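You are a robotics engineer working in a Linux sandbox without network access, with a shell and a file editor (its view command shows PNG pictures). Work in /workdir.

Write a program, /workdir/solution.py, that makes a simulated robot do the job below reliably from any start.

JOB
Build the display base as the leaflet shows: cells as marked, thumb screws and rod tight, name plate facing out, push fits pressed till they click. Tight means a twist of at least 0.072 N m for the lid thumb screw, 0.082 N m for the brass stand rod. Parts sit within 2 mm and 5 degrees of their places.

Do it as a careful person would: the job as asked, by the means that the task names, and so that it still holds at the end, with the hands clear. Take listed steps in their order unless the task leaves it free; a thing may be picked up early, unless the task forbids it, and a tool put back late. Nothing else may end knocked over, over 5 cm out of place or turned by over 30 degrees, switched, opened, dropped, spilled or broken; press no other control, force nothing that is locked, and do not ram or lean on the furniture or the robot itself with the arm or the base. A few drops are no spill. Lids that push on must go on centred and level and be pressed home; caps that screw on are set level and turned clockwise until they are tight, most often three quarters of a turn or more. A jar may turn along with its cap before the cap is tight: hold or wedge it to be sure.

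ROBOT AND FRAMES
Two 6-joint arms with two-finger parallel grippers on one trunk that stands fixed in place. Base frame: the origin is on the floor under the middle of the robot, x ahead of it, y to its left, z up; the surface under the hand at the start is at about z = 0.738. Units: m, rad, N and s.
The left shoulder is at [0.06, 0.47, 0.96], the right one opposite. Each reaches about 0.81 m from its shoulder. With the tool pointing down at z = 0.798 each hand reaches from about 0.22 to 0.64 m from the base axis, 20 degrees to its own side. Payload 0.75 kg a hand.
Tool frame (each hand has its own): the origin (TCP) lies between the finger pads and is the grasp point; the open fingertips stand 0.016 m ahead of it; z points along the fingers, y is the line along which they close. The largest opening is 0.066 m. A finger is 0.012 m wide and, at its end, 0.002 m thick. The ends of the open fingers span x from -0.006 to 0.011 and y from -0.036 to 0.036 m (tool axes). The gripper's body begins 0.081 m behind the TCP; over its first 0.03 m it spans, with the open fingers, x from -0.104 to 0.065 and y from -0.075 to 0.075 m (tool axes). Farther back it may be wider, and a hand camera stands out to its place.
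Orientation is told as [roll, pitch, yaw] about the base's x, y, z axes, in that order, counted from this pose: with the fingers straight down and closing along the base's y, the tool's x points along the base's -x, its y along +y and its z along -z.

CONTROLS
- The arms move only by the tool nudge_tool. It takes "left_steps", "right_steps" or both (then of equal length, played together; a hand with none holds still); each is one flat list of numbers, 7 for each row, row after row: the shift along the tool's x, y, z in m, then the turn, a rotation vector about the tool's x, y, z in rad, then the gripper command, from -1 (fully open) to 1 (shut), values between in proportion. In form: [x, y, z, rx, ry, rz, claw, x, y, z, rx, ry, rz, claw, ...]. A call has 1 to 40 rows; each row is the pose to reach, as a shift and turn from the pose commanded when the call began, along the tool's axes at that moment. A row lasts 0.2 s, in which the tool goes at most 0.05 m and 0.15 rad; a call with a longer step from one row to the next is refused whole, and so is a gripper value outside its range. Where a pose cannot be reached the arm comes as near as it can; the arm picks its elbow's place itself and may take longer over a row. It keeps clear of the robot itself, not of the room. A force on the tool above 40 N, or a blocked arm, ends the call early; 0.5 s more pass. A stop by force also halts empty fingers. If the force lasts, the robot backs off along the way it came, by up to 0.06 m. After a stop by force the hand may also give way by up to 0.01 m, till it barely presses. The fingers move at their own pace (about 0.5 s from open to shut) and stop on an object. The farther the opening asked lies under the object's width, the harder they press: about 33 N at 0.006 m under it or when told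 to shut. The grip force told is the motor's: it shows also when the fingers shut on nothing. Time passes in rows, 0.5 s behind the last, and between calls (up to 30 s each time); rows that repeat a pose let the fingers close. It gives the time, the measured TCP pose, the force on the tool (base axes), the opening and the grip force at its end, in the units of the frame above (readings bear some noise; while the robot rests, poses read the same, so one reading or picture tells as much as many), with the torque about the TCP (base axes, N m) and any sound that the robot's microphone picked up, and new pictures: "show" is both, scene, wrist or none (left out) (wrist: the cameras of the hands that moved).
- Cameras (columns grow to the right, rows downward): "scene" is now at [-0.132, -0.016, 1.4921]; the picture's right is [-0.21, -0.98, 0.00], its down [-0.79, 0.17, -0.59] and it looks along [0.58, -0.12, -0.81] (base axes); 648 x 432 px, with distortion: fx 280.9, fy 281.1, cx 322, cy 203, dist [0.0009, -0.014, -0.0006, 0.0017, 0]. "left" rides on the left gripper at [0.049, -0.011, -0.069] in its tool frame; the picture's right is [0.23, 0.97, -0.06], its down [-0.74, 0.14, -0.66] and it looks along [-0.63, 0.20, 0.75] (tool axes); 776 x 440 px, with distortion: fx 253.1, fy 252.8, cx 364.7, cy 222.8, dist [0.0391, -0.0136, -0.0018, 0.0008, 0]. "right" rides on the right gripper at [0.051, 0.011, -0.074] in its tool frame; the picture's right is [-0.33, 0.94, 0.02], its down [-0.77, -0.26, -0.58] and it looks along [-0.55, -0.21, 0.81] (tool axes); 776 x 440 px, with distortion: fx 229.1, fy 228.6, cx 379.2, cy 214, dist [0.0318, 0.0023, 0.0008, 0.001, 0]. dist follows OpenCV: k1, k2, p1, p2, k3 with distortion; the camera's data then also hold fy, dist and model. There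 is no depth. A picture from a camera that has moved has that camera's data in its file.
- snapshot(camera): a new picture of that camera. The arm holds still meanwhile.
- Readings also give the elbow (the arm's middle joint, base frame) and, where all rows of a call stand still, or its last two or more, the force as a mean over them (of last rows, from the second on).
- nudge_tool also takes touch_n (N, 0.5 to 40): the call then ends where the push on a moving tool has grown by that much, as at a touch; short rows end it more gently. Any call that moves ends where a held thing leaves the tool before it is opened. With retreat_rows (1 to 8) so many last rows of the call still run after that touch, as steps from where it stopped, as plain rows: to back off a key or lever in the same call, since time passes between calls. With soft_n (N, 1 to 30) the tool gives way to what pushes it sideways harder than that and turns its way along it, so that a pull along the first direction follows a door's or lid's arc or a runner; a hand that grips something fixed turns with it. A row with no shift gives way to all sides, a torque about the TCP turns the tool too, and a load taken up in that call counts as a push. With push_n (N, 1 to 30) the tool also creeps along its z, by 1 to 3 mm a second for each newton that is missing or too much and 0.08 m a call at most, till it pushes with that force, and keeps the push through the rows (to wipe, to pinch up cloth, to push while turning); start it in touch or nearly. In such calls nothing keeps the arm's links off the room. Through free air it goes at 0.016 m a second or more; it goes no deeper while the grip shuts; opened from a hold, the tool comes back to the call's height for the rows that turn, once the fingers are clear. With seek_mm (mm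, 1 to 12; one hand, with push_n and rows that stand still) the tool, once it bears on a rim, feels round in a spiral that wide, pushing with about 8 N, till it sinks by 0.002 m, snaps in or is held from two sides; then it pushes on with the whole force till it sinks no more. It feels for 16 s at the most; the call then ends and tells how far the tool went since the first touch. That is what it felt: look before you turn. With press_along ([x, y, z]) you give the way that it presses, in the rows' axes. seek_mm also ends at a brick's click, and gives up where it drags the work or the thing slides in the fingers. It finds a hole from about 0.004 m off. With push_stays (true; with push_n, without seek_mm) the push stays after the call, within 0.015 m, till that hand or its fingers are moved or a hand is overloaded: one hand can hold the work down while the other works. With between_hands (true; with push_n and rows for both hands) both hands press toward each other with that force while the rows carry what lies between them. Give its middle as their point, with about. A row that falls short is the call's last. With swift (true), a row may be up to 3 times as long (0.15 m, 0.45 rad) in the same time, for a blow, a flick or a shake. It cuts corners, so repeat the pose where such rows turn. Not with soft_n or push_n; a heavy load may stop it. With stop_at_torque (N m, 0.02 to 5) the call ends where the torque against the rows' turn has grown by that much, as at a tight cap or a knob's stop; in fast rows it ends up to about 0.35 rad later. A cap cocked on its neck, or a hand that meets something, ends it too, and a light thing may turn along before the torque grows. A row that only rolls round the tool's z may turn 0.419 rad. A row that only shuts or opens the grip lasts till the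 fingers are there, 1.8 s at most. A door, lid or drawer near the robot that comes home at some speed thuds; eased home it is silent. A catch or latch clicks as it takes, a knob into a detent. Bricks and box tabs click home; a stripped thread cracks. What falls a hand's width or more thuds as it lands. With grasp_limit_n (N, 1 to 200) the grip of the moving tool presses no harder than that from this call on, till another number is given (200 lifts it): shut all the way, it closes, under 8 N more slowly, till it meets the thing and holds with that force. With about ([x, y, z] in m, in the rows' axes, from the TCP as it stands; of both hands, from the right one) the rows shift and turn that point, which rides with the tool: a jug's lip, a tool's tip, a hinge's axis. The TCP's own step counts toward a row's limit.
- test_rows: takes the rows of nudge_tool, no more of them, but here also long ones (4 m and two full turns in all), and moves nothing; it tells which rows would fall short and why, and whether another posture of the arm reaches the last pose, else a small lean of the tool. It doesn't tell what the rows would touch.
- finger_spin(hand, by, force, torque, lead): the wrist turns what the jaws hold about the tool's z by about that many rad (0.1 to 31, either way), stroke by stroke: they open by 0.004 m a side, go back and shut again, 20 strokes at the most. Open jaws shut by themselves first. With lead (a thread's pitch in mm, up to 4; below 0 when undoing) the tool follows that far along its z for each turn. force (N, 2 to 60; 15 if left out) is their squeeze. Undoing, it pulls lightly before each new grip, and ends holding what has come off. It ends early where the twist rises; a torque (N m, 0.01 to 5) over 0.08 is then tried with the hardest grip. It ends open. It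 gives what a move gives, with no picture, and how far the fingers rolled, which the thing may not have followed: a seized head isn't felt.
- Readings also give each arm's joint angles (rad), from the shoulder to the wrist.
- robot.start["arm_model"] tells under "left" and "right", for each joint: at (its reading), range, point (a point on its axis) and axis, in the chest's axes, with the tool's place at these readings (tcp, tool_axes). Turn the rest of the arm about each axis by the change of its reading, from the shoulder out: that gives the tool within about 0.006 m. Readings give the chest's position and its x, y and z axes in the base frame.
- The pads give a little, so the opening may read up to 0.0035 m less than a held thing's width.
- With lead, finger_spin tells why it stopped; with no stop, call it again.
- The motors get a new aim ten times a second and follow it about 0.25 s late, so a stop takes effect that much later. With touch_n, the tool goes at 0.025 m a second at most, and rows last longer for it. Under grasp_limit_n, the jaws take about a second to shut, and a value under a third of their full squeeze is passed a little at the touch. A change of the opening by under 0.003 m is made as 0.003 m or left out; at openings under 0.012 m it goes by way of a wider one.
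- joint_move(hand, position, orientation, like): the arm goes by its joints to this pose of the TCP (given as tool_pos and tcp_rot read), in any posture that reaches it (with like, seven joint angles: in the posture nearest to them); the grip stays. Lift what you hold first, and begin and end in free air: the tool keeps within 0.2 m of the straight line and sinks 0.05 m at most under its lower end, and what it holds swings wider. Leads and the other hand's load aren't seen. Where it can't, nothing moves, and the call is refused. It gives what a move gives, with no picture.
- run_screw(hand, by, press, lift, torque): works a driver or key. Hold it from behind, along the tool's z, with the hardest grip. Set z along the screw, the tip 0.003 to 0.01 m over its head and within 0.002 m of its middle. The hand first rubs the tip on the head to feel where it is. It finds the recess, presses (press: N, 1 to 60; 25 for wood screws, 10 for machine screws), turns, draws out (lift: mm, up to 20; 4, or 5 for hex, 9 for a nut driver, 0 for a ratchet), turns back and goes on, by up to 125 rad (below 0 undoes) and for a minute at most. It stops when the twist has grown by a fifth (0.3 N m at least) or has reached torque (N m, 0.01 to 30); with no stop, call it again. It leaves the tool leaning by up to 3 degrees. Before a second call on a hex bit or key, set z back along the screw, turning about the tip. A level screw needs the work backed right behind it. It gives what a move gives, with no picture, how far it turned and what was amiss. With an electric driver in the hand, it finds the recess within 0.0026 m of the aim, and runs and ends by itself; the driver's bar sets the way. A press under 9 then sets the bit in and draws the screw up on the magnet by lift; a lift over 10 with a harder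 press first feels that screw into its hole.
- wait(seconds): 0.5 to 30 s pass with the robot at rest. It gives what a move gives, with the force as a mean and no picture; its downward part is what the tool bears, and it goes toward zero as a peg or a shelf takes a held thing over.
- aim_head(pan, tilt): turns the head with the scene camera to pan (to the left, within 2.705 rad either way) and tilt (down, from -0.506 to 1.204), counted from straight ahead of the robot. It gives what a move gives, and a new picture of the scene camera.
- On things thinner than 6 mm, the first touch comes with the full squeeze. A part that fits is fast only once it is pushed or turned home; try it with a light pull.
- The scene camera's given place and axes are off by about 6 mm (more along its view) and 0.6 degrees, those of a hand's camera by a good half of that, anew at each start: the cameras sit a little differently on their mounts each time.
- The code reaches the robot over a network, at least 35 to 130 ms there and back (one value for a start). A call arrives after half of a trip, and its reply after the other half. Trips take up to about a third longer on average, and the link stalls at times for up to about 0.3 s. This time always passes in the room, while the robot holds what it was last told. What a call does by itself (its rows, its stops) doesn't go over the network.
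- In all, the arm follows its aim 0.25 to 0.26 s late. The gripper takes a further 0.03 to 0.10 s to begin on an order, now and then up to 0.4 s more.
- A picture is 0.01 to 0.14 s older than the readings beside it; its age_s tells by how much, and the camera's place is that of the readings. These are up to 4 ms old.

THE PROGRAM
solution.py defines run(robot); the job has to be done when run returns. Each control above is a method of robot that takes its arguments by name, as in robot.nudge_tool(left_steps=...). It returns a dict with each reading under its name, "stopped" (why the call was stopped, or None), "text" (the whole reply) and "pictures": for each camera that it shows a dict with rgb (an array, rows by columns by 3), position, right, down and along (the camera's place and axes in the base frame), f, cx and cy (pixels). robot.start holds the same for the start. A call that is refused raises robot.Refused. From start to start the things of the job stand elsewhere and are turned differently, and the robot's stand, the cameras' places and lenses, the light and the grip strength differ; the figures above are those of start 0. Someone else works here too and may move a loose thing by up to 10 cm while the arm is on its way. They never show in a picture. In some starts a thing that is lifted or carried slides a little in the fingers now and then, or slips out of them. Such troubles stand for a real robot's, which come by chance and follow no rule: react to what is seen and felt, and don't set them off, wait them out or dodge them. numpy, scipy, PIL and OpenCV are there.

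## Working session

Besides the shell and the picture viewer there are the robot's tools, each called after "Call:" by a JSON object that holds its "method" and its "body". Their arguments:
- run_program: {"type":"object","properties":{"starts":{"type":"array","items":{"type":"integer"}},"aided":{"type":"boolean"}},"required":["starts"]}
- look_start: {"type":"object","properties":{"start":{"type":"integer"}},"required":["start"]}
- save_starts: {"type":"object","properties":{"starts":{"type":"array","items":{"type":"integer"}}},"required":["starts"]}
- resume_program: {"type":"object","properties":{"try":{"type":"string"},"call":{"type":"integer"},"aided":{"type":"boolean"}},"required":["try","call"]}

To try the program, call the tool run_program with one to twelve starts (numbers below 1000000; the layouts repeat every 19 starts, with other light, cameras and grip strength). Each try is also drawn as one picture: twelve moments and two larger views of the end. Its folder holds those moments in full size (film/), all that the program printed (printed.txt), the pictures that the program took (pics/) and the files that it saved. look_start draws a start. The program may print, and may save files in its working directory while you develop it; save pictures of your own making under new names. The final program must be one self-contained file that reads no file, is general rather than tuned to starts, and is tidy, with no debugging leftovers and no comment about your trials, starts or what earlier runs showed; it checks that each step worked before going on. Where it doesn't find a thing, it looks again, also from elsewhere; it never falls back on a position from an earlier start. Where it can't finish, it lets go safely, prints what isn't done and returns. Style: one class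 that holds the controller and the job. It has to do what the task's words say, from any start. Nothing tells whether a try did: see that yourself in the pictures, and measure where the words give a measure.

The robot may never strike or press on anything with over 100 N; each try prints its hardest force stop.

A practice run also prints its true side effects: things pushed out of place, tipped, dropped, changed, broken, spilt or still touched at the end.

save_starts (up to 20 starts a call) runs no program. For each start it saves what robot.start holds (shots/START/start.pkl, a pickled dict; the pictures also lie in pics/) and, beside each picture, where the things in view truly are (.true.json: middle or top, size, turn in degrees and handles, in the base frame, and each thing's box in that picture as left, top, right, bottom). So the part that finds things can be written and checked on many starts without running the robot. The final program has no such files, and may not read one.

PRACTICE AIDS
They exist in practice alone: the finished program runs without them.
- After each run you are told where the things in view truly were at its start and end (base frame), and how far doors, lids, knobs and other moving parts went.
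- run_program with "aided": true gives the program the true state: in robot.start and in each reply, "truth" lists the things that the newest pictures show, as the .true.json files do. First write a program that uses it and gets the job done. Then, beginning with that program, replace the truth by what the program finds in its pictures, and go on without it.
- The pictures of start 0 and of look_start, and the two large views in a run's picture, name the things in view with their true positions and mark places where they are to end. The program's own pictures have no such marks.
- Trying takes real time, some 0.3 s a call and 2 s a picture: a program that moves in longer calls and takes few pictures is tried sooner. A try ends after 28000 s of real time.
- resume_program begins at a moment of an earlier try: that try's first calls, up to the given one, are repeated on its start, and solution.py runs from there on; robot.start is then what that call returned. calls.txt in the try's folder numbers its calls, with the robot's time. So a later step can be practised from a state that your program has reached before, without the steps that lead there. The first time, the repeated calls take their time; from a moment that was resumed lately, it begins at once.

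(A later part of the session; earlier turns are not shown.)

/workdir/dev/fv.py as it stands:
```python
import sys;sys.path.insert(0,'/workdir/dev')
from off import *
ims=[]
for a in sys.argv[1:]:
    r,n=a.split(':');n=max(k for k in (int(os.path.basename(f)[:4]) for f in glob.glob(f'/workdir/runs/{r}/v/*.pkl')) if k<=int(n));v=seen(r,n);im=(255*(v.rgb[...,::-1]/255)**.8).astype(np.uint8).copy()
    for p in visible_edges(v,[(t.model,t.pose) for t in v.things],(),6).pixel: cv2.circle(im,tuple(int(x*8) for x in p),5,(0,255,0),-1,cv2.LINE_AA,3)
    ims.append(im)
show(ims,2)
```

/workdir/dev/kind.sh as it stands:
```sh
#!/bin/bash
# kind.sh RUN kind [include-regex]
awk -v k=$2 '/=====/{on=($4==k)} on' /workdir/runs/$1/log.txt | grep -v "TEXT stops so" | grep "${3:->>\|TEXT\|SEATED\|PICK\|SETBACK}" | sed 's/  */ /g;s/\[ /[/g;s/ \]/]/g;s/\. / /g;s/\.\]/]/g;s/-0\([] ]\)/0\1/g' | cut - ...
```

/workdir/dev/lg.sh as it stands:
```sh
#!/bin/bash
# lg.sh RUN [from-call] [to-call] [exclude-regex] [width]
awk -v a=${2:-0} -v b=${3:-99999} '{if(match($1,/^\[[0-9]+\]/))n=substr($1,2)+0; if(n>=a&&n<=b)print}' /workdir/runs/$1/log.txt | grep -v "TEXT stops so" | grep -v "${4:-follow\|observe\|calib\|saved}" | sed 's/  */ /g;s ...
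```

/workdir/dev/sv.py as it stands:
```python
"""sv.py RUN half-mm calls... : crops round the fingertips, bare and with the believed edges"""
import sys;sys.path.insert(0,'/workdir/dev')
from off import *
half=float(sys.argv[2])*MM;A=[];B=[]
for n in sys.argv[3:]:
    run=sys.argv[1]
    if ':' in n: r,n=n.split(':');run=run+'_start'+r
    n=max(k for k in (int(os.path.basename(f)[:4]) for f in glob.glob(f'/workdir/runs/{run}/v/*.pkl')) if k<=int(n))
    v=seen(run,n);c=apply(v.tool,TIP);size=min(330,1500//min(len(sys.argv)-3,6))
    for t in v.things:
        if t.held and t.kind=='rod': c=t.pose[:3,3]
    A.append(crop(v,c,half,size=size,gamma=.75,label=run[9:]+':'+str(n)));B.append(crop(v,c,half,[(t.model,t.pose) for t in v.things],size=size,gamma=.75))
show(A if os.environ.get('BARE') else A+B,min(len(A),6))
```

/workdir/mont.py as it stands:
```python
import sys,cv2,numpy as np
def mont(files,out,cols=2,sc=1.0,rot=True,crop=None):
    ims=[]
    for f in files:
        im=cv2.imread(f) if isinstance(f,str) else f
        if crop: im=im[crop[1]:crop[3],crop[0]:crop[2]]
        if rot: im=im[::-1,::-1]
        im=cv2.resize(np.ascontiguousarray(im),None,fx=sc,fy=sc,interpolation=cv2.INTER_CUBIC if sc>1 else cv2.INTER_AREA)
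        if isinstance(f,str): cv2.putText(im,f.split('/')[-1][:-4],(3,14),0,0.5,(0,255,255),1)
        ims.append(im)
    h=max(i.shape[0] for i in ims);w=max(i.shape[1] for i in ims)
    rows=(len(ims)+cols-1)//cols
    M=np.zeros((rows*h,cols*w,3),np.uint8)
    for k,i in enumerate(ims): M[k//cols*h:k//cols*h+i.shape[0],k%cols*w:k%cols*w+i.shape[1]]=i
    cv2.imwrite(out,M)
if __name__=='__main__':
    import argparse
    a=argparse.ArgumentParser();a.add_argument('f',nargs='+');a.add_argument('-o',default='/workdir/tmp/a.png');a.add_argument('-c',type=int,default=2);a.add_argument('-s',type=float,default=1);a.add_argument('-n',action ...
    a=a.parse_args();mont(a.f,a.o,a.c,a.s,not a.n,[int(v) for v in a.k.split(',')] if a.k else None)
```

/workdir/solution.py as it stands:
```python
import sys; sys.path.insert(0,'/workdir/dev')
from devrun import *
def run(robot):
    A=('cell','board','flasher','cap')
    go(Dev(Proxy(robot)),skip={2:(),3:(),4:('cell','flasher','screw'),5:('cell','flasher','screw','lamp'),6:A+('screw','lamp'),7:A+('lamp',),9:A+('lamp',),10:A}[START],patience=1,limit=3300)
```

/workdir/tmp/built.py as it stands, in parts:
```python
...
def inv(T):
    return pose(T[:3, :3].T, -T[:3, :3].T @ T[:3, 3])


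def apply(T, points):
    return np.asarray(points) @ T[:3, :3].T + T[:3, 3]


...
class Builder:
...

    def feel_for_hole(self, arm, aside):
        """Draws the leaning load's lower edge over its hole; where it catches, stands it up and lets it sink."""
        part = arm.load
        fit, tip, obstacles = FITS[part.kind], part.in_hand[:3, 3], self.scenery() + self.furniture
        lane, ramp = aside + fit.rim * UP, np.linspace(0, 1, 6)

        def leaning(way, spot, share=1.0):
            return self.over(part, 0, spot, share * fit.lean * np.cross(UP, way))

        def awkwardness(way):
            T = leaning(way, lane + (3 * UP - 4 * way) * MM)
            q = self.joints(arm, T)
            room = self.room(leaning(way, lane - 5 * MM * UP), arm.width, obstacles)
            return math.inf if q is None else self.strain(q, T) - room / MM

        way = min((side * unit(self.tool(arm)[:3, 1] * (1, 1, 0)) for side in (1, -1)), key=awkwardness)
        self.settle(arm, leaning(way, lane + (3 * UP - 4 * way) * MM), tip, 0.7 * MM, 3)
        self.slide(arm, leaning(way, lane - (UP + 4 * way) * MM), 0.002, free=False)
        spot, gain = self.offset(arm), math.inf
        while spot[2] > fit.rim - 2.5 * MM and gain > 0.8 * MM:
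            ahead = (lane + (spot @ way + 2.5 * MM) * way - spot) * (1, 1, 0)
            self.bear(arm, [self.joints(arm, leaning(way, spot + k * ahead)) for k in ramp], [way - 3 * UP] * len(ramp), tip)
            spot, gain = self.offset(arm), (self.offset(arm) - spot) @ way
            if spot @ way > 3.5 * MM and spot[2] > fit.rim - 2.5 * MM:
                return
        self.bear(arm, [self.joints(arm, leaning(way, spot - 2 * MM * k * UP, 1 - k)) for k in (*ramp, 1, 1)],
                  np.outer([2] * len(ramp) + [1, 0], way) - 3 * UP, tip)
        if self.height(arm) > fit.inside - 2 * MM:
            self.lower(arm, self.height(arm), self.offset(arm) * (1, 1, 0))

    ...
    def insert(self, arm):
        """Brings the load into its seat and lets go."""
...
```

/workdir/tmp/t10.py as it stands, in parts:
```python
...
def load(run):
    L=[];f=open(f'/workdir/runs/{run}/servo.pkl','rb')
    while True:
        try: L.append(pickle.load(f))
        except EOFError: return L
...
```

```bash
cd /workdir; for s in 2 3; do echo "--- $s"; dev/kind.sh 030_start$s screw "NOTE\|SWING\|SEATED\|SETBACK\|PICK\|fit screw\|feel\|lowered\|wiggle\|REPLAN" 200 | sed 's/ box .*//;s/ F \[.*//;s/feel_for_hole/feel/' | awk '{if(/SWING/)sw=1; if(/PICK/)sw=0; if(!(sw&&/fit screw/))print}' | cut -c1-100; done
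```

```text
--- 2
[339] PICK screw right cost 2.15 True [0 0 18.9] 3.5 tilt [-37, 52] at [166.4 -148.4 7.3]
[341] fit screw 0.35 66 [15 -0.7 -0.3 0.2 -0.4 -0.8] crop 61
[341] SETBACK the screw is not where it was recognise<pick<fetch<place<build
[350] PICK screw right cost 2.29 False [0 0 18.9] 5.0 tilt [8, -12] at [198.7 -38.4 7.2]
[352] fit screw 0.49 111 [-14.9 -8 0.1 11.6 -16.4 -12.6] crop 62
[352] SETBACK the screw is not where it was recognise<pick<fetch<place<build
[355] PICK screw right cost 2.3 False [0 0 18.9] 5.0 tilt [8, -12] at [198.1 -39.3 7.2]
[357] fit screw 0.46 115 [-13.6 -8.7 0.1 -0.1 0.2 -10.5] crop 63
[357] SETBACK the screw is not where it was recognise<pick<fetch<place<build
[366] PICK screw right cost 2.42 False [0 0 16] 3.0 tilt [-1, 20] at [187.3 -145.3 6.6]
[368] fit screw 0.89 74 [-0.2 0.1 -0.2 0.1 -0.2 0.7] crop 64
[372] fit screw 0.81 161 [-0.2 -0.3 -0.2 0.3 -0.5 0.4] crop 65
[383] PICK screw left cost 1.45 True [0 0 18.9] 3.5 tilt [-33, 38] at [-52.6 -128.3 1.6]
[386] fit screw 1.00 53 [-4.6 2.4 0.2 13.7 14.4 4.6] crop 68
[386] REPLAN
[386] PICK screw left cost 0.83 True [0 0 18.9] 3.5 tilt [28, -22] at [-58.1 -124 -1.6]
[388] fit screw 0.98 89 [2.7 -2.4 -0.5 -12.7 -15.2 1] crop 69
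[388] REPLAN
[388] PICK screw left cost 1.43 True [0 0 18.9] 3.5 tilt [-40, 30] at [-54.1 -126.5 1.3]
[390] fit screw 0.94 66 [1.5 -0.8 0 0.5 0.5 1.3] crop 70
[393] fit screw 0.87 131 [-1.3 1 1.1 1 1 2.4] crop 71
[405] >> feel 3 [-2.1 -1.5 8.5 -0.1 -11.5 0] w 13.6
[406] >> feel 3 [-4.3 -1.6 8.5 -0.1 0 0.3] w 13.6
[407] >> lowered [-3.8 -1.3 8.5 0.3 -0.2 0.3] w 13.6
[408] >> lowered [0.1 1.3 8.2 0.4 -0.3 0.1] w 13.6
[414] fit screw 0.43 30 [-0.4 -0.4 0.4 0.9 -0.8 0] crop 76
[414] SEATED False [-0.3 -0.2 3.4] tilt 1.2 TRUE [-78.1 -7.6 37] yaw -116.0 tilt 65
[414] SETBACK the screw does not sit in its place place<build
--- 3
[246] PICK screw right cost 2.07 True [0 0 19] 3.5 tilt [45, -45] at [192.8 -145.4 7.7]
[248] fit screw 0.82 102 [12.4 -5.6 -1.1 0 0 -0.7] crop 48
[248] REPLAN
[248] PICK screw right cost 2.27 True [0 0 19] 3.5 tilt [37, -52] at [204.4 -150.1 6.6]
[250] fit screw 0.77 100 [-0.1 0.2 -0.4 -0.1 -0.2 0.2] crop 49
[255] fit screw 0.86 225 [-0.6 0.1 -2.5 -0.5 -0.9 0.8] crop 50
[265] >> feel 3 [-2.6 0.9 11.7 6.2 10.8 0.1] w 13.9
[266] >> feel 3 [-1.8 -0.2 11.8 5.9 10.7 0.2] w 13.9
[267] >> feel 3 [-0.4 -0.8 11.9 5.9 10.5 0.2] w 13.9
[268] >> feel 3 [0.8 -2.1 11.6 5.9 10.6 0.3] w 13.9
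[269] >> feel 3 [1 -2.3 11.6 5.9 10.6 0.2] w 13.9
[270] >> feel 3 [1.2 -2.3 11.5 -0.1 0.1 0] w 13.9
[271] >> lowered [-0.6 0.1 11.5 0.5 -0.2 0.5] w 13.9
[279] >> feel 3 [0.7 -2.5 11.6 -6.5 -10.5 0.2] w 13.9
[280] >> feel 3 [0.7 -1.9 11.7 -6.5 -10.7 -0.1] w 13.9
[281] >> feel 3 [-1.4 -0.3 11.2 0.2 0.2 0.3] w 13.9
[282] >> lowered [-1.3 0.6 11.2 0.4 -0.1 0] w 13.9
[289] >> feel 3 [-1.5 2.1 11.4 5.8 10.4 0.2] w 13.9
[290] >> feel 3 [-0.8 1.4 11.6 5.9 10.5 0.1] w 13.9
[291] >> feel 3 [-0.4 1.1 11.6 5.9 10.5 0.2] w 13.9
[292] >> feel 3 [-0.1 0.9 11.2 -0.1 -0.2 0.1] w 13.9
[293] >> lowered [-0.6 2.3 11.3 0 -0.2 0.2] w 13.9
[300] >> feel 3 [-3.6 -2.2 11.8 5.7 10.7 0.1] w 13.9
[301] >> feel 3 [-3.5 -2.2 11.8 5.8 10.7 0.4] w 13.9
[302] >> feel 3 [-3.2 -2.7 11.7 -0.1 0 0] w 13.9
[303] >> lowered [-4.4 -0.7 11.5 0.4 0.2 -0.1] w 13.9
[310] >> feel 3 [-0.9 3.5 11.3 5.8 10.5 -0.1] w 13.9
[311] >> feel 3 [0.7 2.4 11.3 6 10.8 0] w 13.9
[312] >> feel 3 [1.4 1.2 11.1 5.8 10.7 0] w 13.9
[313] >> feel 3 [1.6 1.1 11.1 5.9 10.9 0.3] w 13.9
[314] >> feel 3 [3.6 0.8 7.3 -0.4 0.2 -0.1] w 13.9
[316] >> lowered [2.9 1.8 3 0.2 -0.1 0.2] w 13.9
[322] fit screw 0.85 65 [1.3 0.4 0.6 -2.7 1.2 0] crop 63
[322] SEATED True [1.1 -0.1 3.7] tilt 3.0 TRUE [78 0.4 36] yaw 160.0 tilt 0
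[322] PICK screw right cost 2.49 False [0 0 21.9] 3.0 tilt [0, 20] at [121.6 -106.4 7.6]
[324] fit screw 0.37 105 [4.7 -10.1 -0.3 -0.9 -0.1 -6.8] crop 64
[324] SETBACK the screw is not where it was recognise<pick<fetch<place<build
[333] PICK screw right cost 2.24 False [0 0 19] 5.0 tilt [1, 20] at [124.8 -127.1 7.5]
[335] fit screw 0.86 105 [0 -0.3 -0.4 0 0 0] crop 65
[339] fit screw 0.88 210 [0.1 0.8 -2.3 -1.9 -0.3 -0.4] crop 66
[349] PICK screw right cost 1.8 True [0 0 19] 3.5 tilt [-17, 52] at [-118.3 -111.9 -0.6]
[351] fit screw 0.94 84 [-1.6 1.2 0 -1 -0.1 -5.2] crop 69
[356] fit screw 0.94 178 [-0.1 -0.4 1 -1.1 0.1 0.1] crop 70
[366] >> feel 3 [1.5 -0.7 9.1 2.7 -11.6 0.1] w 13.6
[367] >> feel 3 [0.3 0.2 9 0 0.3 0.1] w 13.6
[368] >> lowered [-1.3 2 8.6 0.5 0 0.1] w 13.6
[369] >> lowered [-1.6 2.3 8.6 0.6 0.1 0.3] w 13.6
[375] fit screw 0.57 50 [0.8 2.8 14.9 -6.7 1.8 0] crop 75
[375] SEATED False [0.4 1.5 18] tilt 6.9 TRUE [-79.1 7.6 37] yaw -120.0 tilt 64
[375] SETBACK the screw does not sit in its place place<build
[378] SWING right 335 tilt 0 z 31
[383] SETBACK the fingers missed the screw tighten<fasten<build
[390] SEATED False [0.1 0 2.5] tilt 0.3 TRUE [-81.1 6.6 37] yaw -127.0 tilt 66
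[396] PICK screw right cost 1.9 True [0 0 19] 3.5 tilt [6, -60] at [-73.9 -4.6 30.1]
[398] fit screw 0.69 93 [-0.7 0 -0.2 0.7 0.5 -3.6] crop 78
[402] fit screw 0.77 205 [0.1 0.4 -0.3 -0.8 -0.6 1.8] crop 79
[413] >> feel 3 [-2.6 2 12.2 8.7 8.7 0.2] w 13.9
[414] >> feel 3 [-2.3 1.7 12.1 8.8 8.8 0.1] w 13.9
[415] >> feel 3 [-2.3 1.3 12 -0.2 -0.1 0] w 13.9
[416] >> lowered [-4.5 2.8 11.7 0.2 -0.1 0.3] w 13.9
[425] >> feel 3 [-6.1 2 11.9 8.6 8.6 0] w 13.9
[426] >> feel 3 [-5.3 1.2 12 8.5 8.6 -0.1] w 13.9
[427] >> feel 3 [-4.4 0.7 12 8.7 8.5 0.1] w 13.9
[428] >> feel 3 [-3.6 -0.1 11.8 8.7 8.5 0] w 13.9
[429] >> feel 3 [-2.7 -0.7 11.9 8.8 8.5 -0.1] w 13.9
[430] >> feel 3 [-1.9 -1.3 11.9 8.4 8.6 -0.2] w 13.9
[431] >> feel 3 [-0.3 -2.6 12 8.5 8.5 -0.2] w 13.9
[432] >> feel 3 [0.6 -3.7 12.1 8.6 8.5 0.1] w 13.9
[433] >> feel 3 [1.3 -4.1 12 8.6 8.6 0] w 13.9
[442] >> feel 3 [-1.6 3.7 11.7 8.7 8.3 -0.1] w 13.9
[443] >> feel 3 [-2.1 3.5 11.3 -0.1 0 0.1] w 13.9
[444] >> lowered [-4 5 11.5 0.5 0.3 0] w 13.9
[452] >> feel 3 [-3.6 0.3 12.5 8.8 8.6 -0.1] w 13.9
[453] >> feel 3 [-2.8 -1.3 12.3 8.6 8.5 0.2] w 13.9
[454] >> feel 3 [-2.7 -1.4 12.3 8.6 8.6 0] w 13.9
[455] >> feel 3 [-3.6 -1.4 12.8 -0.4 0.2 0] w 13.9
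[456] >> lowered [-5.8 0.1 12.2 0.7 -0.1 0] w 13.9
[464] >> feel 3 [-0.3 3.8 11.8 8.5 8.2 -0.1] w 13.9
[465] >> feel 3 [2.7 1.6 9.2 8.1 7.9 -0.2] w 13.9
[466] >> feel 3 [1.9 1.2 7.7 -0.5 0.1 0.1] w 13.9
[467] >> lowered [1.4 2.1 6.6 0.1 -0.2 0.1] w 13.9
[473] fit screw 0.81 75 [0.9 0.7 0.3 0.2 2.4 0] crop 92
[473] SEATED True [0.4 0.8 3.3] tilt 2.4 TRUE [-78 -0.4 36] yaw 147.0 tilt 0
[473] SWING right 335 tilt 0 z 31
[480] NOTE 2.74 0.74 -0.02 2.14 TRUE [-78 -0.4 35] yaw -179.0 tilt 0
[486] NOTE 1.42 0.78 -0.01 2.71 TRUE [-78 0 34] yaw -145.0 tilt 0
[491] NOTE 0.16 0.82 -0.01 0.98 TRUE [-78 0 33] yaw -111.0 tilt 0
[496] NOTE -0.41 0.81 0.02 6.22 TRUE [-78 0 33] yaw -77.0 tilt 0
[501] NOTE -1.92 0.86 0.17 17.58 TRUE [-78 -1 32] yaw -16.0 tilt 0
[506] NOTE -2.33 0.89 0.14 16.62 TRUE [-78 0.4 32] yaw -31.0 tilt 0
```

```bash
cd /workdir; export OMP_NUM_THREADS=1 OPENBLAS_NUM_THREADS=1; cat > dev/cr.py <<'E'
import cv2,glob,numpy as np,sys
sys.path.insert(0,'/workdir');from mont import mont
ims=[]
for a in sys.argv[2:]:
    s,ns=a.split(':')
    for n in ns.split(','): ims.append(cv2.resize(cv2.imread(glob.glob(f'/workdir/runs/{sys.argv[1]}_start{s}/crops/{int(n):03d}_*')[0]),(256,256),interpolation=cv2.INTER_AREA))
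mont(ims,'/workdir/tmp/c.png',min(6,len(ims)),rot=False)
E
python dev/cr.py 030 2:61,62,63,68,69 3:48,49,50,64,65,66,70; python dev/sv.py 030 22 2:400 3:261 3:273 3:362 3:371 3:409
```

```text
(no output)
```

View /workdir/tmp/c.png

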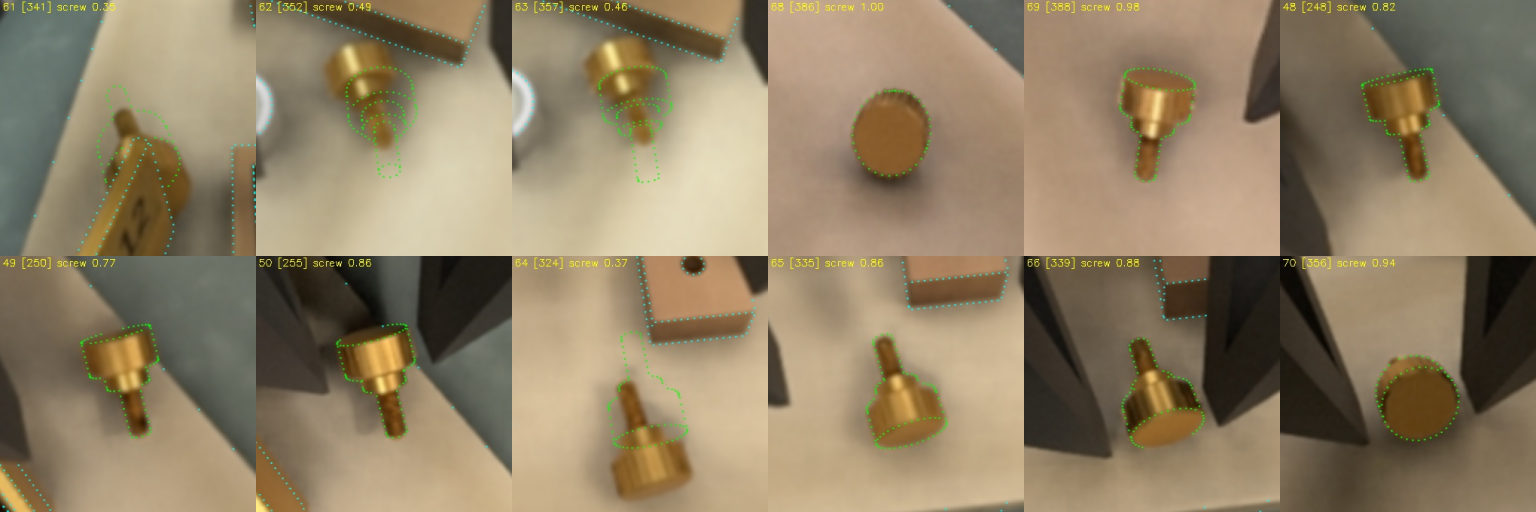

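View /workdir/tmp/a.png

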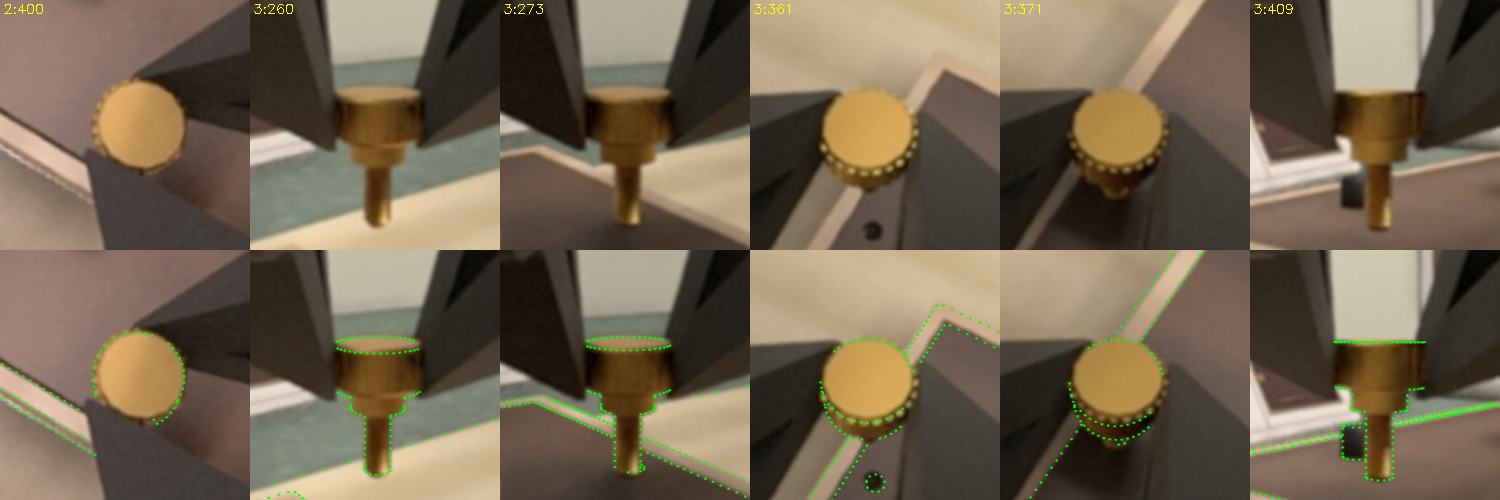

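```bash
cd /workdir; dev/lg.sh 030_start3 256 470 | grep "held screw" | cut -c1-70 | awk '{printf "%s  ", $0; if(NR%2==0)print ""}'; echo; grep -l "seek_mm" runs/*/solution.py runs/*/built.py dev/*.py 2>/dev/null | head; grep -h SEARCH runs/030_start[23]/log.txt | grep -o "^\[[0-9]*\]\|('screw[^)]*)" | tr '\n' ' '; export OMP_NUM_THREADS=1; python - <<'E'
import sys;sys.path.insert(0,'dev')
from off import *
print()
for st in (2,3):
    for f in sorted(glob.glob(f'runs/030_start{st}/state_[0-9]*.pkl'),key=lambda f:int(f.split('_')[-1][:-4]))[:16:3]:
        d=pickle.load(open(f,'rb'));print(st,f.split('_')[-1],[((apply(inv(d['kit']),t['centre'])*1e3).round().tolist(),t['tilt']) for t in d['_truth']['lid thumb screw']][-2:])
E
```

```text
[258] held screw 0.92 111 [0.4 -0.4 0 0.4 -0.7 -0.5] crop 51  [260] held screw 0.95 113 [0 0 -0.4 0.1 2.2 -0.1] crop 52  
[262] held screw 0.92 113 [0 0.1 0 0.2 -0.1 -0.3] crop 53  [273] held screw 0.93 102 [0 0 -0.1 -0.1 0.3 0.1] crop 54  
[275] held screw 0.93 113 [-0.1 0 -0.1 0.2 0.4 -0.3] crop 55  [284] held screw 0.92 101 [0 -0.1 -0.2 0.3 0.9 -0.4] crop 56  
[286] held screw 0.91 112 [0 0 0 0.3 0.1 -0.4] crop 57  [295] held screw 0.95 102 [0 0 0 0.1 0.1 -0.2] crop 58  
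[297] held screw 0.96 112 [-0.1 0 0 0.2 -0.3 -0.3] crop 59  [305] held screw 0.85 101 [0 0 0 0.1 -0.1 -0.1] crop 60  
[307] held screw 0.98 113 [-0.1 0 0 0.2 -0.3 -0.3] crop 61  [318] held screw 0.96 83 [-0.1 0.1 0.1 0.1 -0.9 -0.1] crop 62  
[342] held screw 0.90 92 [-1 -0.5 1.8 0 -0.9 -0.1] crop 67  [344] held screw 0.91 92 [0.2 -0.1 -0.5 0 0.1 -0.1] crop 68  
[359] held screw 0.85 67 [-1.8 -0.3 0.8 -0.1 -1.1 -0.1] crop 71  [361] held screw 0.93 70 [0.2 -0.1 0.6 0.1 4.7 0.1] crop 72  
[363] held screw 0.89 71 [0.2 0 0 0.2 0.8 0.2] crop 73  [371] held screw 0.92 70 [-0.3 0 -0.3 0 -3.6 -0.1] crop 74  
[405] held screw 0.92 101 [-0.8 -0.4 -0.3 -0.1 -1.2 0.3] crop 80  [407] held screw 0.76 123 [0.2 -0.1 -0.1 0.6 2 -1] crop 81  
[409] held screw 0.82 121 [0 0.2 0 -0.2 -0.1 0.3] crop 82  [418] held screw 0.78 124 [-0.1 -0.1 0.1 0.1 -0.2 -0.2] crop 83  
[420] held screw 0.83 121 [0 0 0 0 0.2 -0.1] crop 84  [435] held screw 0.78 120 [0.1 0 0 -0.4 0.7 0.7] crop 85  
[437] held screw 0.86 122 [-0.2 -0.1 0.4 -0.3 -0.4 0.6] crop 86  [446] held screw 0.77 115 [-0.4 -0.1 0 0.3 -0.6 -0.6] crop 87  
[448] held screw 0.86 123 [0 0 0.1 0.1 0 -0.2] crop 88  [458] held screw 0.79 123 [0.1 0.1 0.1 0 -0.1 0] crop 89  
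[460] held screw 0.80 120 [0 0.1 0 -0.1 -0.1 0.2] crop 90  [469] held screw 0.86 99 [0 0 0 0.1 -0.1 -0.2] crop 91  

dev/proto.py
[41] ('screw', 177, -141, 7) ('screw', 191, -44, 7) [308] [350] ('screw', 197, -140, 6) [366] ('screw', 170, -60, 5) [34] ('screw', 122, -116, 8) ('screw', 201, -148, 8) [333] ('screw', 127, -138, 8) [396] ('screw', -79, 5, 35) [578] [726] 
2 41.pkl [([195.0, -36.0, 4.0], 90), ([180.0, -133.0, 4.0], 90)]
2 88.pkl [([192.0, -36.0, 5.0], 90), ([181.0, -130.0, 5.0], 90)]
2 154.pkl [([188.0, -39.0, 5.0], 90), ([185.0, -128.0, 5.0], 90)]
2 205.pkl [([183.0, -42.0, 5.0], 90), ([185.0, -128.0, 5.0], 90)]
2 308.pkl [([175.0, -51.0, 5.0], 90), ([200.0, -133.0, 4.0], 90)]
2 350.pkl [([173.0, -52.0, 5.0], 90), ([200.0, -133.0, 4.0], 90)]
3 34.pkl [([124.0, -133.0, 2.0], 90), ([202.0, -166.0, 2.0], 90)]
3 93.pkl [([125.0, -134.0, 2.0], 90), ([204.0, -167.0, 2.0], 90)]
3 154.pkl [([125.0, -139.0, 2.0], 90), ([208.0, -169.0, 2.0], 90)]
3 206.pkl [([126.0, -142.0, 2.0], 90), ([211.0, -171.0, 2.0], 90)]
3 246.pkl [([128.0, -149.0, 2.0], 90), ([216.0, -174.0, 2.0], 90)]
3 333.pkl [([129.0, -157.0, 2.0], 90), ([83.0, -24.0, 31.0], 0)]
```

```bash
cd /workdir; for s in 7 9 10; do echo "--- $s"; dev/kind.sh 030_start$s screw "NOTE\|SWING\|SEATED\|SETBACK\|PICK\|REPLAN" 220 | sed 's/ F \[.*//;s/; the commanded pose is now the measured one//;s/(the readings are from after the stop)//;s/ (.* hand)//;s/the \(right\|left\) arm was stopped: //' | cut -c1-150; done; dev/lg.sh 030_start9 108 125 'observe\|calib\|saved\|TEXT' 120
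```

```text
--- 7
[164] PICK screw right cost 2.03 True [0 0 19.6] 3.5 tilt [44, -45] at [189.1 -65.1 7.5]
[212] SEATED True [-0.1 0.1 3.9] tilt 0.8 TRUE [80 -0.8 37] yaw -78.0 tilt 0 box [0.494, -0.069] -88.0
[212] PICK screw right cost 2.06 True [0 0 19.6] 3.5 tilt [38, -52] at [156.5 -161 8.2]
[214] REPLAN
[214] PICK screw right cost 2.12 True [0 0 19.6] 3.5 tilt [-37, 52] at [168.9 -149.3 7.3]
[238] SETBACK the screw sits badly in the fingers insert<place<build
[252] PICK screw right cost 1.44 True [0 0 19.6] 3.5 tilt [-33, 38] at [170.5 -150.4 1]
[254] REPLAN
[254] PICK screw right cost 0.84 True [0 0 19.6] 3.5 tilt [29, -22] at [173.5 -146.6 -2.4]
[256] REPLAN
[256] PICK screw right cost 1.5 True [0 0 19.6] 3.5 tilt [26, -45] at [171.1 -150.3 0.6]
[281] SETBACK the screw sits badly in the fingers insert<place<build
[290] SWING right 335 tilt 0 z 32
[297] NOTE 4.23 0.59 -0.02 3.34 TRUE [80 -0.8 37] yaw -44.0 tilt 0 box [0.494, -0.069] -88.0
[303] NOTE 3.37 0.8 0.01 0.76 TRUE [80.1 0.2 36] yaw -11.0 tilt 0 box [0.493, -0.069] -88.0
[308] NOTE 2.11 0.81 0.03 2.58 TRUE [81 0.6 35] yaw 23.0 tilt 0 box [0.493, -0.069] -89.0
[313] NOTE 0.78 0.83 0.04 4.28 TRUE [80 0.6 34] yaw 57.0 tilt 0 box [0.492, -0.07] -89.0
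[318] NOTE -0.38 0.8 0.02 2.55 TRUE [80 0.6 34] yaw 91.0 tilt 0 box [0.492, -0.07] -89.0
[325] NOTE -1.55 0.74 0.16 16.89 TRUE [80 -0.4 34] yaw 9.0 tilt 0 box [0.492, -0.07] -89.0
[330] NOTE -2.24 0.84 0.12 9.46 TRUE [80.1 0.2 34] yaw -8.0 tilt 0 box [0.488, -0.075] -93.0
[335] SETBACK stopped in row 12: the held thing left the tool halted<send<bear<tighten<fasten<build
[343] SEATED True [0.1 -0.2 -1.5] tilt 0.6 TRUE [80.1 0.2 34] yaw -3.0 tilt 0 box [0.496, -0.075] -88.0
[343] SWING right 335 tilt 0 z 32
[349] NOTE -0.44 0.76 0.1 19.55 TRUE [80.1 0.2 33] yaw -84.0 tilt 0 box [0.495, -0.075] -88.0
[355] NOTE -0.8 0.72 0.12 15.3 TRUE [81 -0.8 34] yaw -116.0 tilt 0 box [0.495, -0.075] -88.0
[360] NOTE -0.87 0.76 0.07 9.87 TRUE [80.1 -0.2 34] yaw -127.0 tilt 0 box [0.491, -0.08] -92.0
[364] SETBACK the fingers missed the screw tighten<fasten<build
--- 9
[76] PICK screw right cost 2.18 True [0 0 18.6] 3.5 tilt [45, -45] at [326 -21.8 7.3]
[78] REPLAN
[78] PICK screw right cost 2.25 True [0 0 18.6] 3.5 tilt [37, -52] at [326.8 -22.5 6.8]
[120] SETBACK stopped in row 4: the force on the tool passed its limit at 40 N  halted<send<bear<f
[125] SETBACK the right arm can't reach that far slide<put_down<put_back<free_hands<recover<build
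[133] PICK screw right cost 2.14 True [0 0 18.6] 3.5 tilt [45, -45] at [325.4 -22.3 7.1]
[135] REPLAN
[135] PICK screw right cost 2.31 True [0 0 18.6] 3.5 tilt [38, -52] at [188.8 -149.2 7]
[161] SEATED True [-0.3 0.3 2.4] tilt 3.0 TRUE [-76 0.7 34] yaw 170.0 tilt 0 box [0.407, -0.025] -88.0
[161] SWING left 340 tilt 0 z 31
[169] NOTE 1.83 0.75 0.0 2.85 TRUE [-76 0.7 33] yaw -161.0 tilt 0 box [0.407, -0.025] -88.0
[174] NOTE 0.63 0.8 -0.0 3.67 TRUE [-76 0.7 33] yaw -133.0 tilt 0 box [0.407, -0.025] -88.0
[181] NOTE 0.01 0.81 0.03 5.25 TRUE [-76 -0.7 32] yaw -105.0 tilt 0 box [0.408, -0.025] -89.0
[188] NOTE -0.62 0.87 0.14 13.09 TRUE [-76 0.3 32] yaw 44.0 tilt 0 box [0.409, -0.026] -89.0
[195] SETBACK stopped in row 25: the held thing left the tool halted<send<bear<tighten<fasten<build
[203] SEATED True [0 0.2 -4] tilt 0.9 TRUE [-76.4 0 32] yaw 29.0 tilt 0 box [0.402, -0.02] -84.0
[203] SWING left 340 tilt 0 z 31
[210] SETBACK stopped in row 27: the held thing left the tool halted<send<bear<tighten<fasten<build
--- 10
[69] PICK screw right cost 2.26 True [0 0 18.7] 3.5 tilt [43, -45] at [218.5 -142.7 7.2]
[115] SEATED True [0 0 2.7] tilt 0.4 TRUE [77.1 0 35] yaw -78.0 tilt 0 box [0.476, -0.137] -87.0
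[115] PICK screw right cost 2.25 False [0 0 18.7] 5.0 tilt [0, 20] at [338.6 25 6.8]
[117] REPLAN
[117] PICK screw right cost 1.9 True [0 0 18.7] 3.5 tilt [-17, 52] at [337.2 27.4 2.5]
[143] SEATED False [0.5 0.4 1.9] tilt 2.8 TRUE [-71.8 5.8 38] yaw -103.0 tilt 70 box [0.476, -0.137] -87.0
[143] SETBACK the screw does not sit in its place place<build
[150] SEATED False [-0.3 0.8 0.5] tilt 3.0 TRUE [-71.8 5.8 38] yaw -103.0 tilt 70 box [0.476, -0.137] -87.0
[157] PICK screw right cost 2.3 False [0 0 15.9] 1.5 tilt [3, 5] at [-72.5 -3.2 31]
[175] PICK screw right cost 1.86 True [0 0 18.7] 3.5 tilt [-18, 52] at [-125.9 -117.5 -0.6]
[200] SEATED True [-0.9 0 5.5] tilt 3.4 TRUE [-81.2 -0.8 38] yaw -93.0 tilt 70 box [0.476, -0.137] -87.0
[200] SWING right 335 tilt 0 z 31
[206] NOTE 2.42 0.71 -0.06 -1.08 TRUE [77.1 0 34] yaw -45.0 tilt 0 box [0.476, -0.137] -87.0
[213] NOTE 1.71 0.7 0.02 -2.79 TRUE [77.1 0 33] yaw -11.0 tilt 0 box [0.476, -0.137] -87.0
[218] NOTE 1.3 0.72 -0.02 3.18 TRUE [77.1 0 33] yaw 22.0 tilt 0 box [0.476, -0.137] -87.0
[223] NOTE 0.47 0.81 0.13 19.03 TRUE [77.1 0 32] yaw 142.0 tilt 0 box [0.476, -0.137] -87.0
[228] NOTE 0.28 0.77 0.15 19.95 TRUE [77.1 -1 32] yaw 123.0 tilt 0 box [0.476, -0.137] -87.0
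[233] NOTE 0.16 0.75 0.13 22.02 TRUE [76.1 0.3 32] yaw 119.0 tilt 0 box [0.475, -0.138] -88.0
[239] NOTE -0.03 0.67 0.16 18.54 TRUE [77 -0.7 32] yaw 116.0 tilt 0 box [0.475, -0.138] -88.0
[244] NOTE -0.01 0.78 0.13 18.38 TRUE [77.1 0.3 32] yaw 113.0 tilt 0 box [0.474, -0.138] -88.0
[247] SWING right 335 tilt 0 z 31
[253] SETBACK the fingers missed the screw tighten<fasten<build
[108] >> feel_for_hole 3 [0.9 1.1 11.6 -10.5 -6 -0.1] w 13.4 F [-8.9 -5.1 7.2] 
[109] >> feel_for_hole 3 [0.3 1.6 11.9 -10.7 -6.1 0.1] w 13.4 F [-9.1 -5.5 7.2] 
[110] >> feel_for_hole 3 [-1.1 4.6 11.5 0.5 0.2 0] w 13.4 F [5 2.1 5.1] 
[110] >> above [-1.1 4.6 11.5 0.5 0.2 0] w 13.4 F [5 2.1 5.1] 
[111] follow r 3 to [83.4 9.7 61.8] miss [-0.1 0.2 4.5 0 0.2 0.2] F [-7.3 -3 6.7]
[111] >> lowered [-1.3 4.8 11.6 0 0.2 0.2] w 13.4 F [-7.3 -3 6.7] 
[112] >> press 1 [-1.4 4.7 11.6 -0.1 0 0.2] w 13.4 F [0.9 -0.6 -0.4] 
[113] held screw 0.85 92 [0 0 0 -0.2 0.2 0.4] crop 15
[114] follow r 3 to [83.9 9.4 68.4] miss [0.7 -0.4 -0.2 0 -0.1 -0.1] F [5.8 3.2 -3.6]
[115] held screw 0.81 102 [0.1 0 0 -0.4 0.5 0.6] crop 16
[116] follow r 8 to [82.5 6.1 64.9] miss [0.1 0 -0.1 0.1 -0.1 0] F [-6.4 -2.9 1.8]
[117] follow r 3 to [82.4 6.6 61.3] miss [0 0.5 0.3 0.1 0 0.1] F [-5.8 -2.9 3.4]
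[118] >> feel_for_hole 3 [-1.6 -1.1 10.7 -10.2 -5.9 -0.2] w 13.4 F [-3.9 -1.3 3.9] 
[119] >> feel_for_hole 3 [-2.6 -0.7 5.9 -10.7 -6.5 0.3] w 13.4 F [-10.2 -3.5 4.2] 
[120] >> feel_for_hole 3 [-2.2 -1.4 1.3 -6.8 -4.8 0.9] w 13.7 F [-2.3 -0.8 -3.6] 
[120] SETBACK the right arm was stopped: stopped in row 4 (right hand): the force on the tool passed its limit at 40 N (
[121] follow r 6 to [81.4 6.2 85] miss [1.4 -1 -1.4 -1.7 -0.9 -0.5] F [7 2.8 -4.7]
[123] follow r 38 to [345.5 -48.3 54.2] miss [1.8 -0.9 -1.5 -0.2 0.1 -0.2] F [3.8 0.1 -4.1]
[124] held screw 0.88 102 [-2.3 -1.6 0.8 3.5 -2.6 -5.3] crop 17
[125] follow r 6 to [343.9 -47 41.2] miss [1 -0.2 -0.7 -0.1 0 0] F [1 0.4 2.1]
[125] SETBACK the right arm can't reach that far slide<put_down<put_back<free_hands<recover<build
[125] GIVE UP screw
```

```bash
cd /workdir; dev/lg.sh 030_start4 166 220 'calib\|saved\|wiggle\|press\|follow\|observe mat' 100 | sed 's/ w [0-9.]* F.*//'; grep -h "observe box" runs/030_start*/log.txt | sed 's/\[ */[/g' | awk '{gsub(/[\[\]]/," ");if($4>=0.6&&$5>=300){n++;z=$9<0?-$9:$9; if(z>1)a++; if(z>2)b++; if(z>3)c++}else r++}END{print n,a,b,c,r}'
```

```text
[167] observe box 0.84 393 [-0.5 0 0] [0.2 0 -0.1]
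[167] held lamp 0.85 68 [-0.1 0.1 0.2 0.2 0.5 0] crop 27
[170] >> above [0 0.3 10 -0.2 0.1 0.1]
[171] >> lowered [0.6 0 7 0.1 0 -0.2]
[176] observe box 0.83 350 [0.5 -0.2 -0.1] [0.2 0.2 -0.1]
[176] held lamp 0.90 68 [-0.1 0.1 0.1 0.1 0.2 0] crop 28
[178] observe box 0.67 377 [-0.8 -0.1 0.2] [-3.6 -1 0.5]
[178] held lamp 0.84 68 [-0.1 0.1 0.2 0.1 0.5 0] crop 29
[181] >> above [1.8 -1.1 10.9 0.1 0.2 0.1]
[183] >> lowered [0.7 0.3 3.2 0.5 0.1 -0.2]
[186] observe box 0.88 341 [1 -0.2 -0.2] [3.3 0.9 -0.4]
[186] held lamp 0.84 69 [0 0.1 0 0.2 0 0] crop 30
[188] observe box 0.51 361 [0 0 0] [0 0 0]
[188] held lamp 0.82 69 [0 0.1 0 0.1 0.3 0] crop 31
[191] >> above [-1.2 0.5 8.7 0.3 0.4 0]
[193] >> lowered [-0.3 0.7 5.6 0 -0.3 -0.1]
[198] observe box 0.86 349 [-0.1 -0.1 -0.1] [0.2 0.1 -0.1]
[198] held lamp 0.94 69 [0 0.1 -0.1 0.3 0.2 0] crop 32
[200] observe box 0.51 374 [0 0 0] [0 0 0]
[200] held lamp 0.86 68 [-0.1 0.1 0.1 0.1 0.3 0] crop 33
[203] >> above [1.1 -0.7 11.6 0.4 0.4 0.2]
[204] >> lowered [1.1 -0.2 8.8 0.7 0.1 -0.1]
[209] observe box 0.67 355 [-0.1 -0.4 -0.2] [-0.7 0.6 0.6]
[209] held lamp 0.90 68 [-0.1 0.1 0.2 0 0.6 0] crop 34
[211] observe box 0.57 375 [0 0 0] [0 0 0]
[211] held lamp 0.88 68 [-0.1 0.1 0.2 0.1 0.5 0] crop 35
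[214] >> above [-0.5 0.8 9 -0.2 -0.2 0]
[216] >> lowered [-0.2 1.1 4.2 -0.4 -0.2 0]
[219] observe box 0.81 350 [-0.1 0.8 0] [0.7 -0.2 -0.3]
[219] held lamp 0.76 68 [-0.1 0.1 0.2 0.1 0.6 0] crop 36
[220] grip 22.2 -> 22.1 0.0
613 14 6 6 67
```

```bash
cd /workdir; export OMP_NUM_THREADS=1 OPENBLAS_NUM_THREADS=1; python dev/fv.py 030_start4:188 030_start4:198; for s in 2 3 4 5 6 7 9 10; do echo -n "$s: "; grep -h "observe box" runs/030_start$s/log.txt | awk '{if($4<0.7||$5<300)printf "%s%s/%s ",$1,$4,$5}'; echo; done
```

```text
2: [44]0.84/160 [225]0.00/0 [312]0.00/0 [352]0.68/73 [357]0.65/71 [364]0.82/94 [478]0.75/122 [497]0.55/510 [506]0.68/508 [615]0.69/588 [826]0.85/171 
3: [37]0.90/197 [79]0.87/237 [176]0.94/61 [224]0.81/100 [260]0.82/254 [322]0.67/288 [324]0.82/203 [333]0.84/203 [335]0.79/193 [344]1.00/46 [351]0.87/202 [382]0.58/538 [478]0.68/551 [581]0.95/21 [653]0.74/42 [681]0.67/506 
4: [39]0.95/74 [64]0.88/122 [113]0.43/331 [178]0.67/377 [188]0.51/361 [200]0.51/374 [209]0.67/355 [211]0.57/375 [288]0.86/76 
5: [53]0.88/285 [87]0.88/154 
6: [41]0.62/34 [133]0.82/268 [146]0.77/298 [158]0.76/297 [160]0.73/287 [170]0.73/279 [172]0.75/257 [182]0.74/240 [184]0.80/226 [194]0.75/255 
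7: [130]0.81/246 [363]0.33/613 [381]0.47/577 [383]0.23/572 [394]0.29/589 [398]0.29/654 [400]0.63/701 [444]0.93/165 [447]0.89/259 [502]0.68/534 [508]0.68/532 [513]0.64/539 [519]0.66/554 [524]0.63/538 [530]0.60/540 [535]0.61/550 [540]0.60/537 [545]0.59/551 [550]0.60/547 [555]0.61/545 [561]0.62/543 [566]0.63/544 [571]0.63/551 [577]0.64/540 [582]0.66/547 [587]0.65/549 [593]0.65/542 [598]0.67/543 [603]0.68/543 [608]0.67/541 [614]0.67/541 [620]0.67/538 [627]0.69/536 [647]0.73/73 [649]0.69/128 [658]0.82/164 [662]0.59/211 
9: [457]0.82/89 
10: [42]0.96/126 [169]0.82/297 [177]0.85/263 [252]0.69/622 [270]0.69/460 [277]0.64/469 [279]0.65/413 [288]0.67/470 [290]0.64/407 [299]0.64/452 [301]0.60/452 [308]0.68/461 [310]0.67/420 [317]0.66/462 [321]0.78/266 [332]0.84/251 [360]0.91/211 [443]0.94/185 [445]0.89/284 [457]0.89/286 [625]0.00/0 [634]0.87/269 
```

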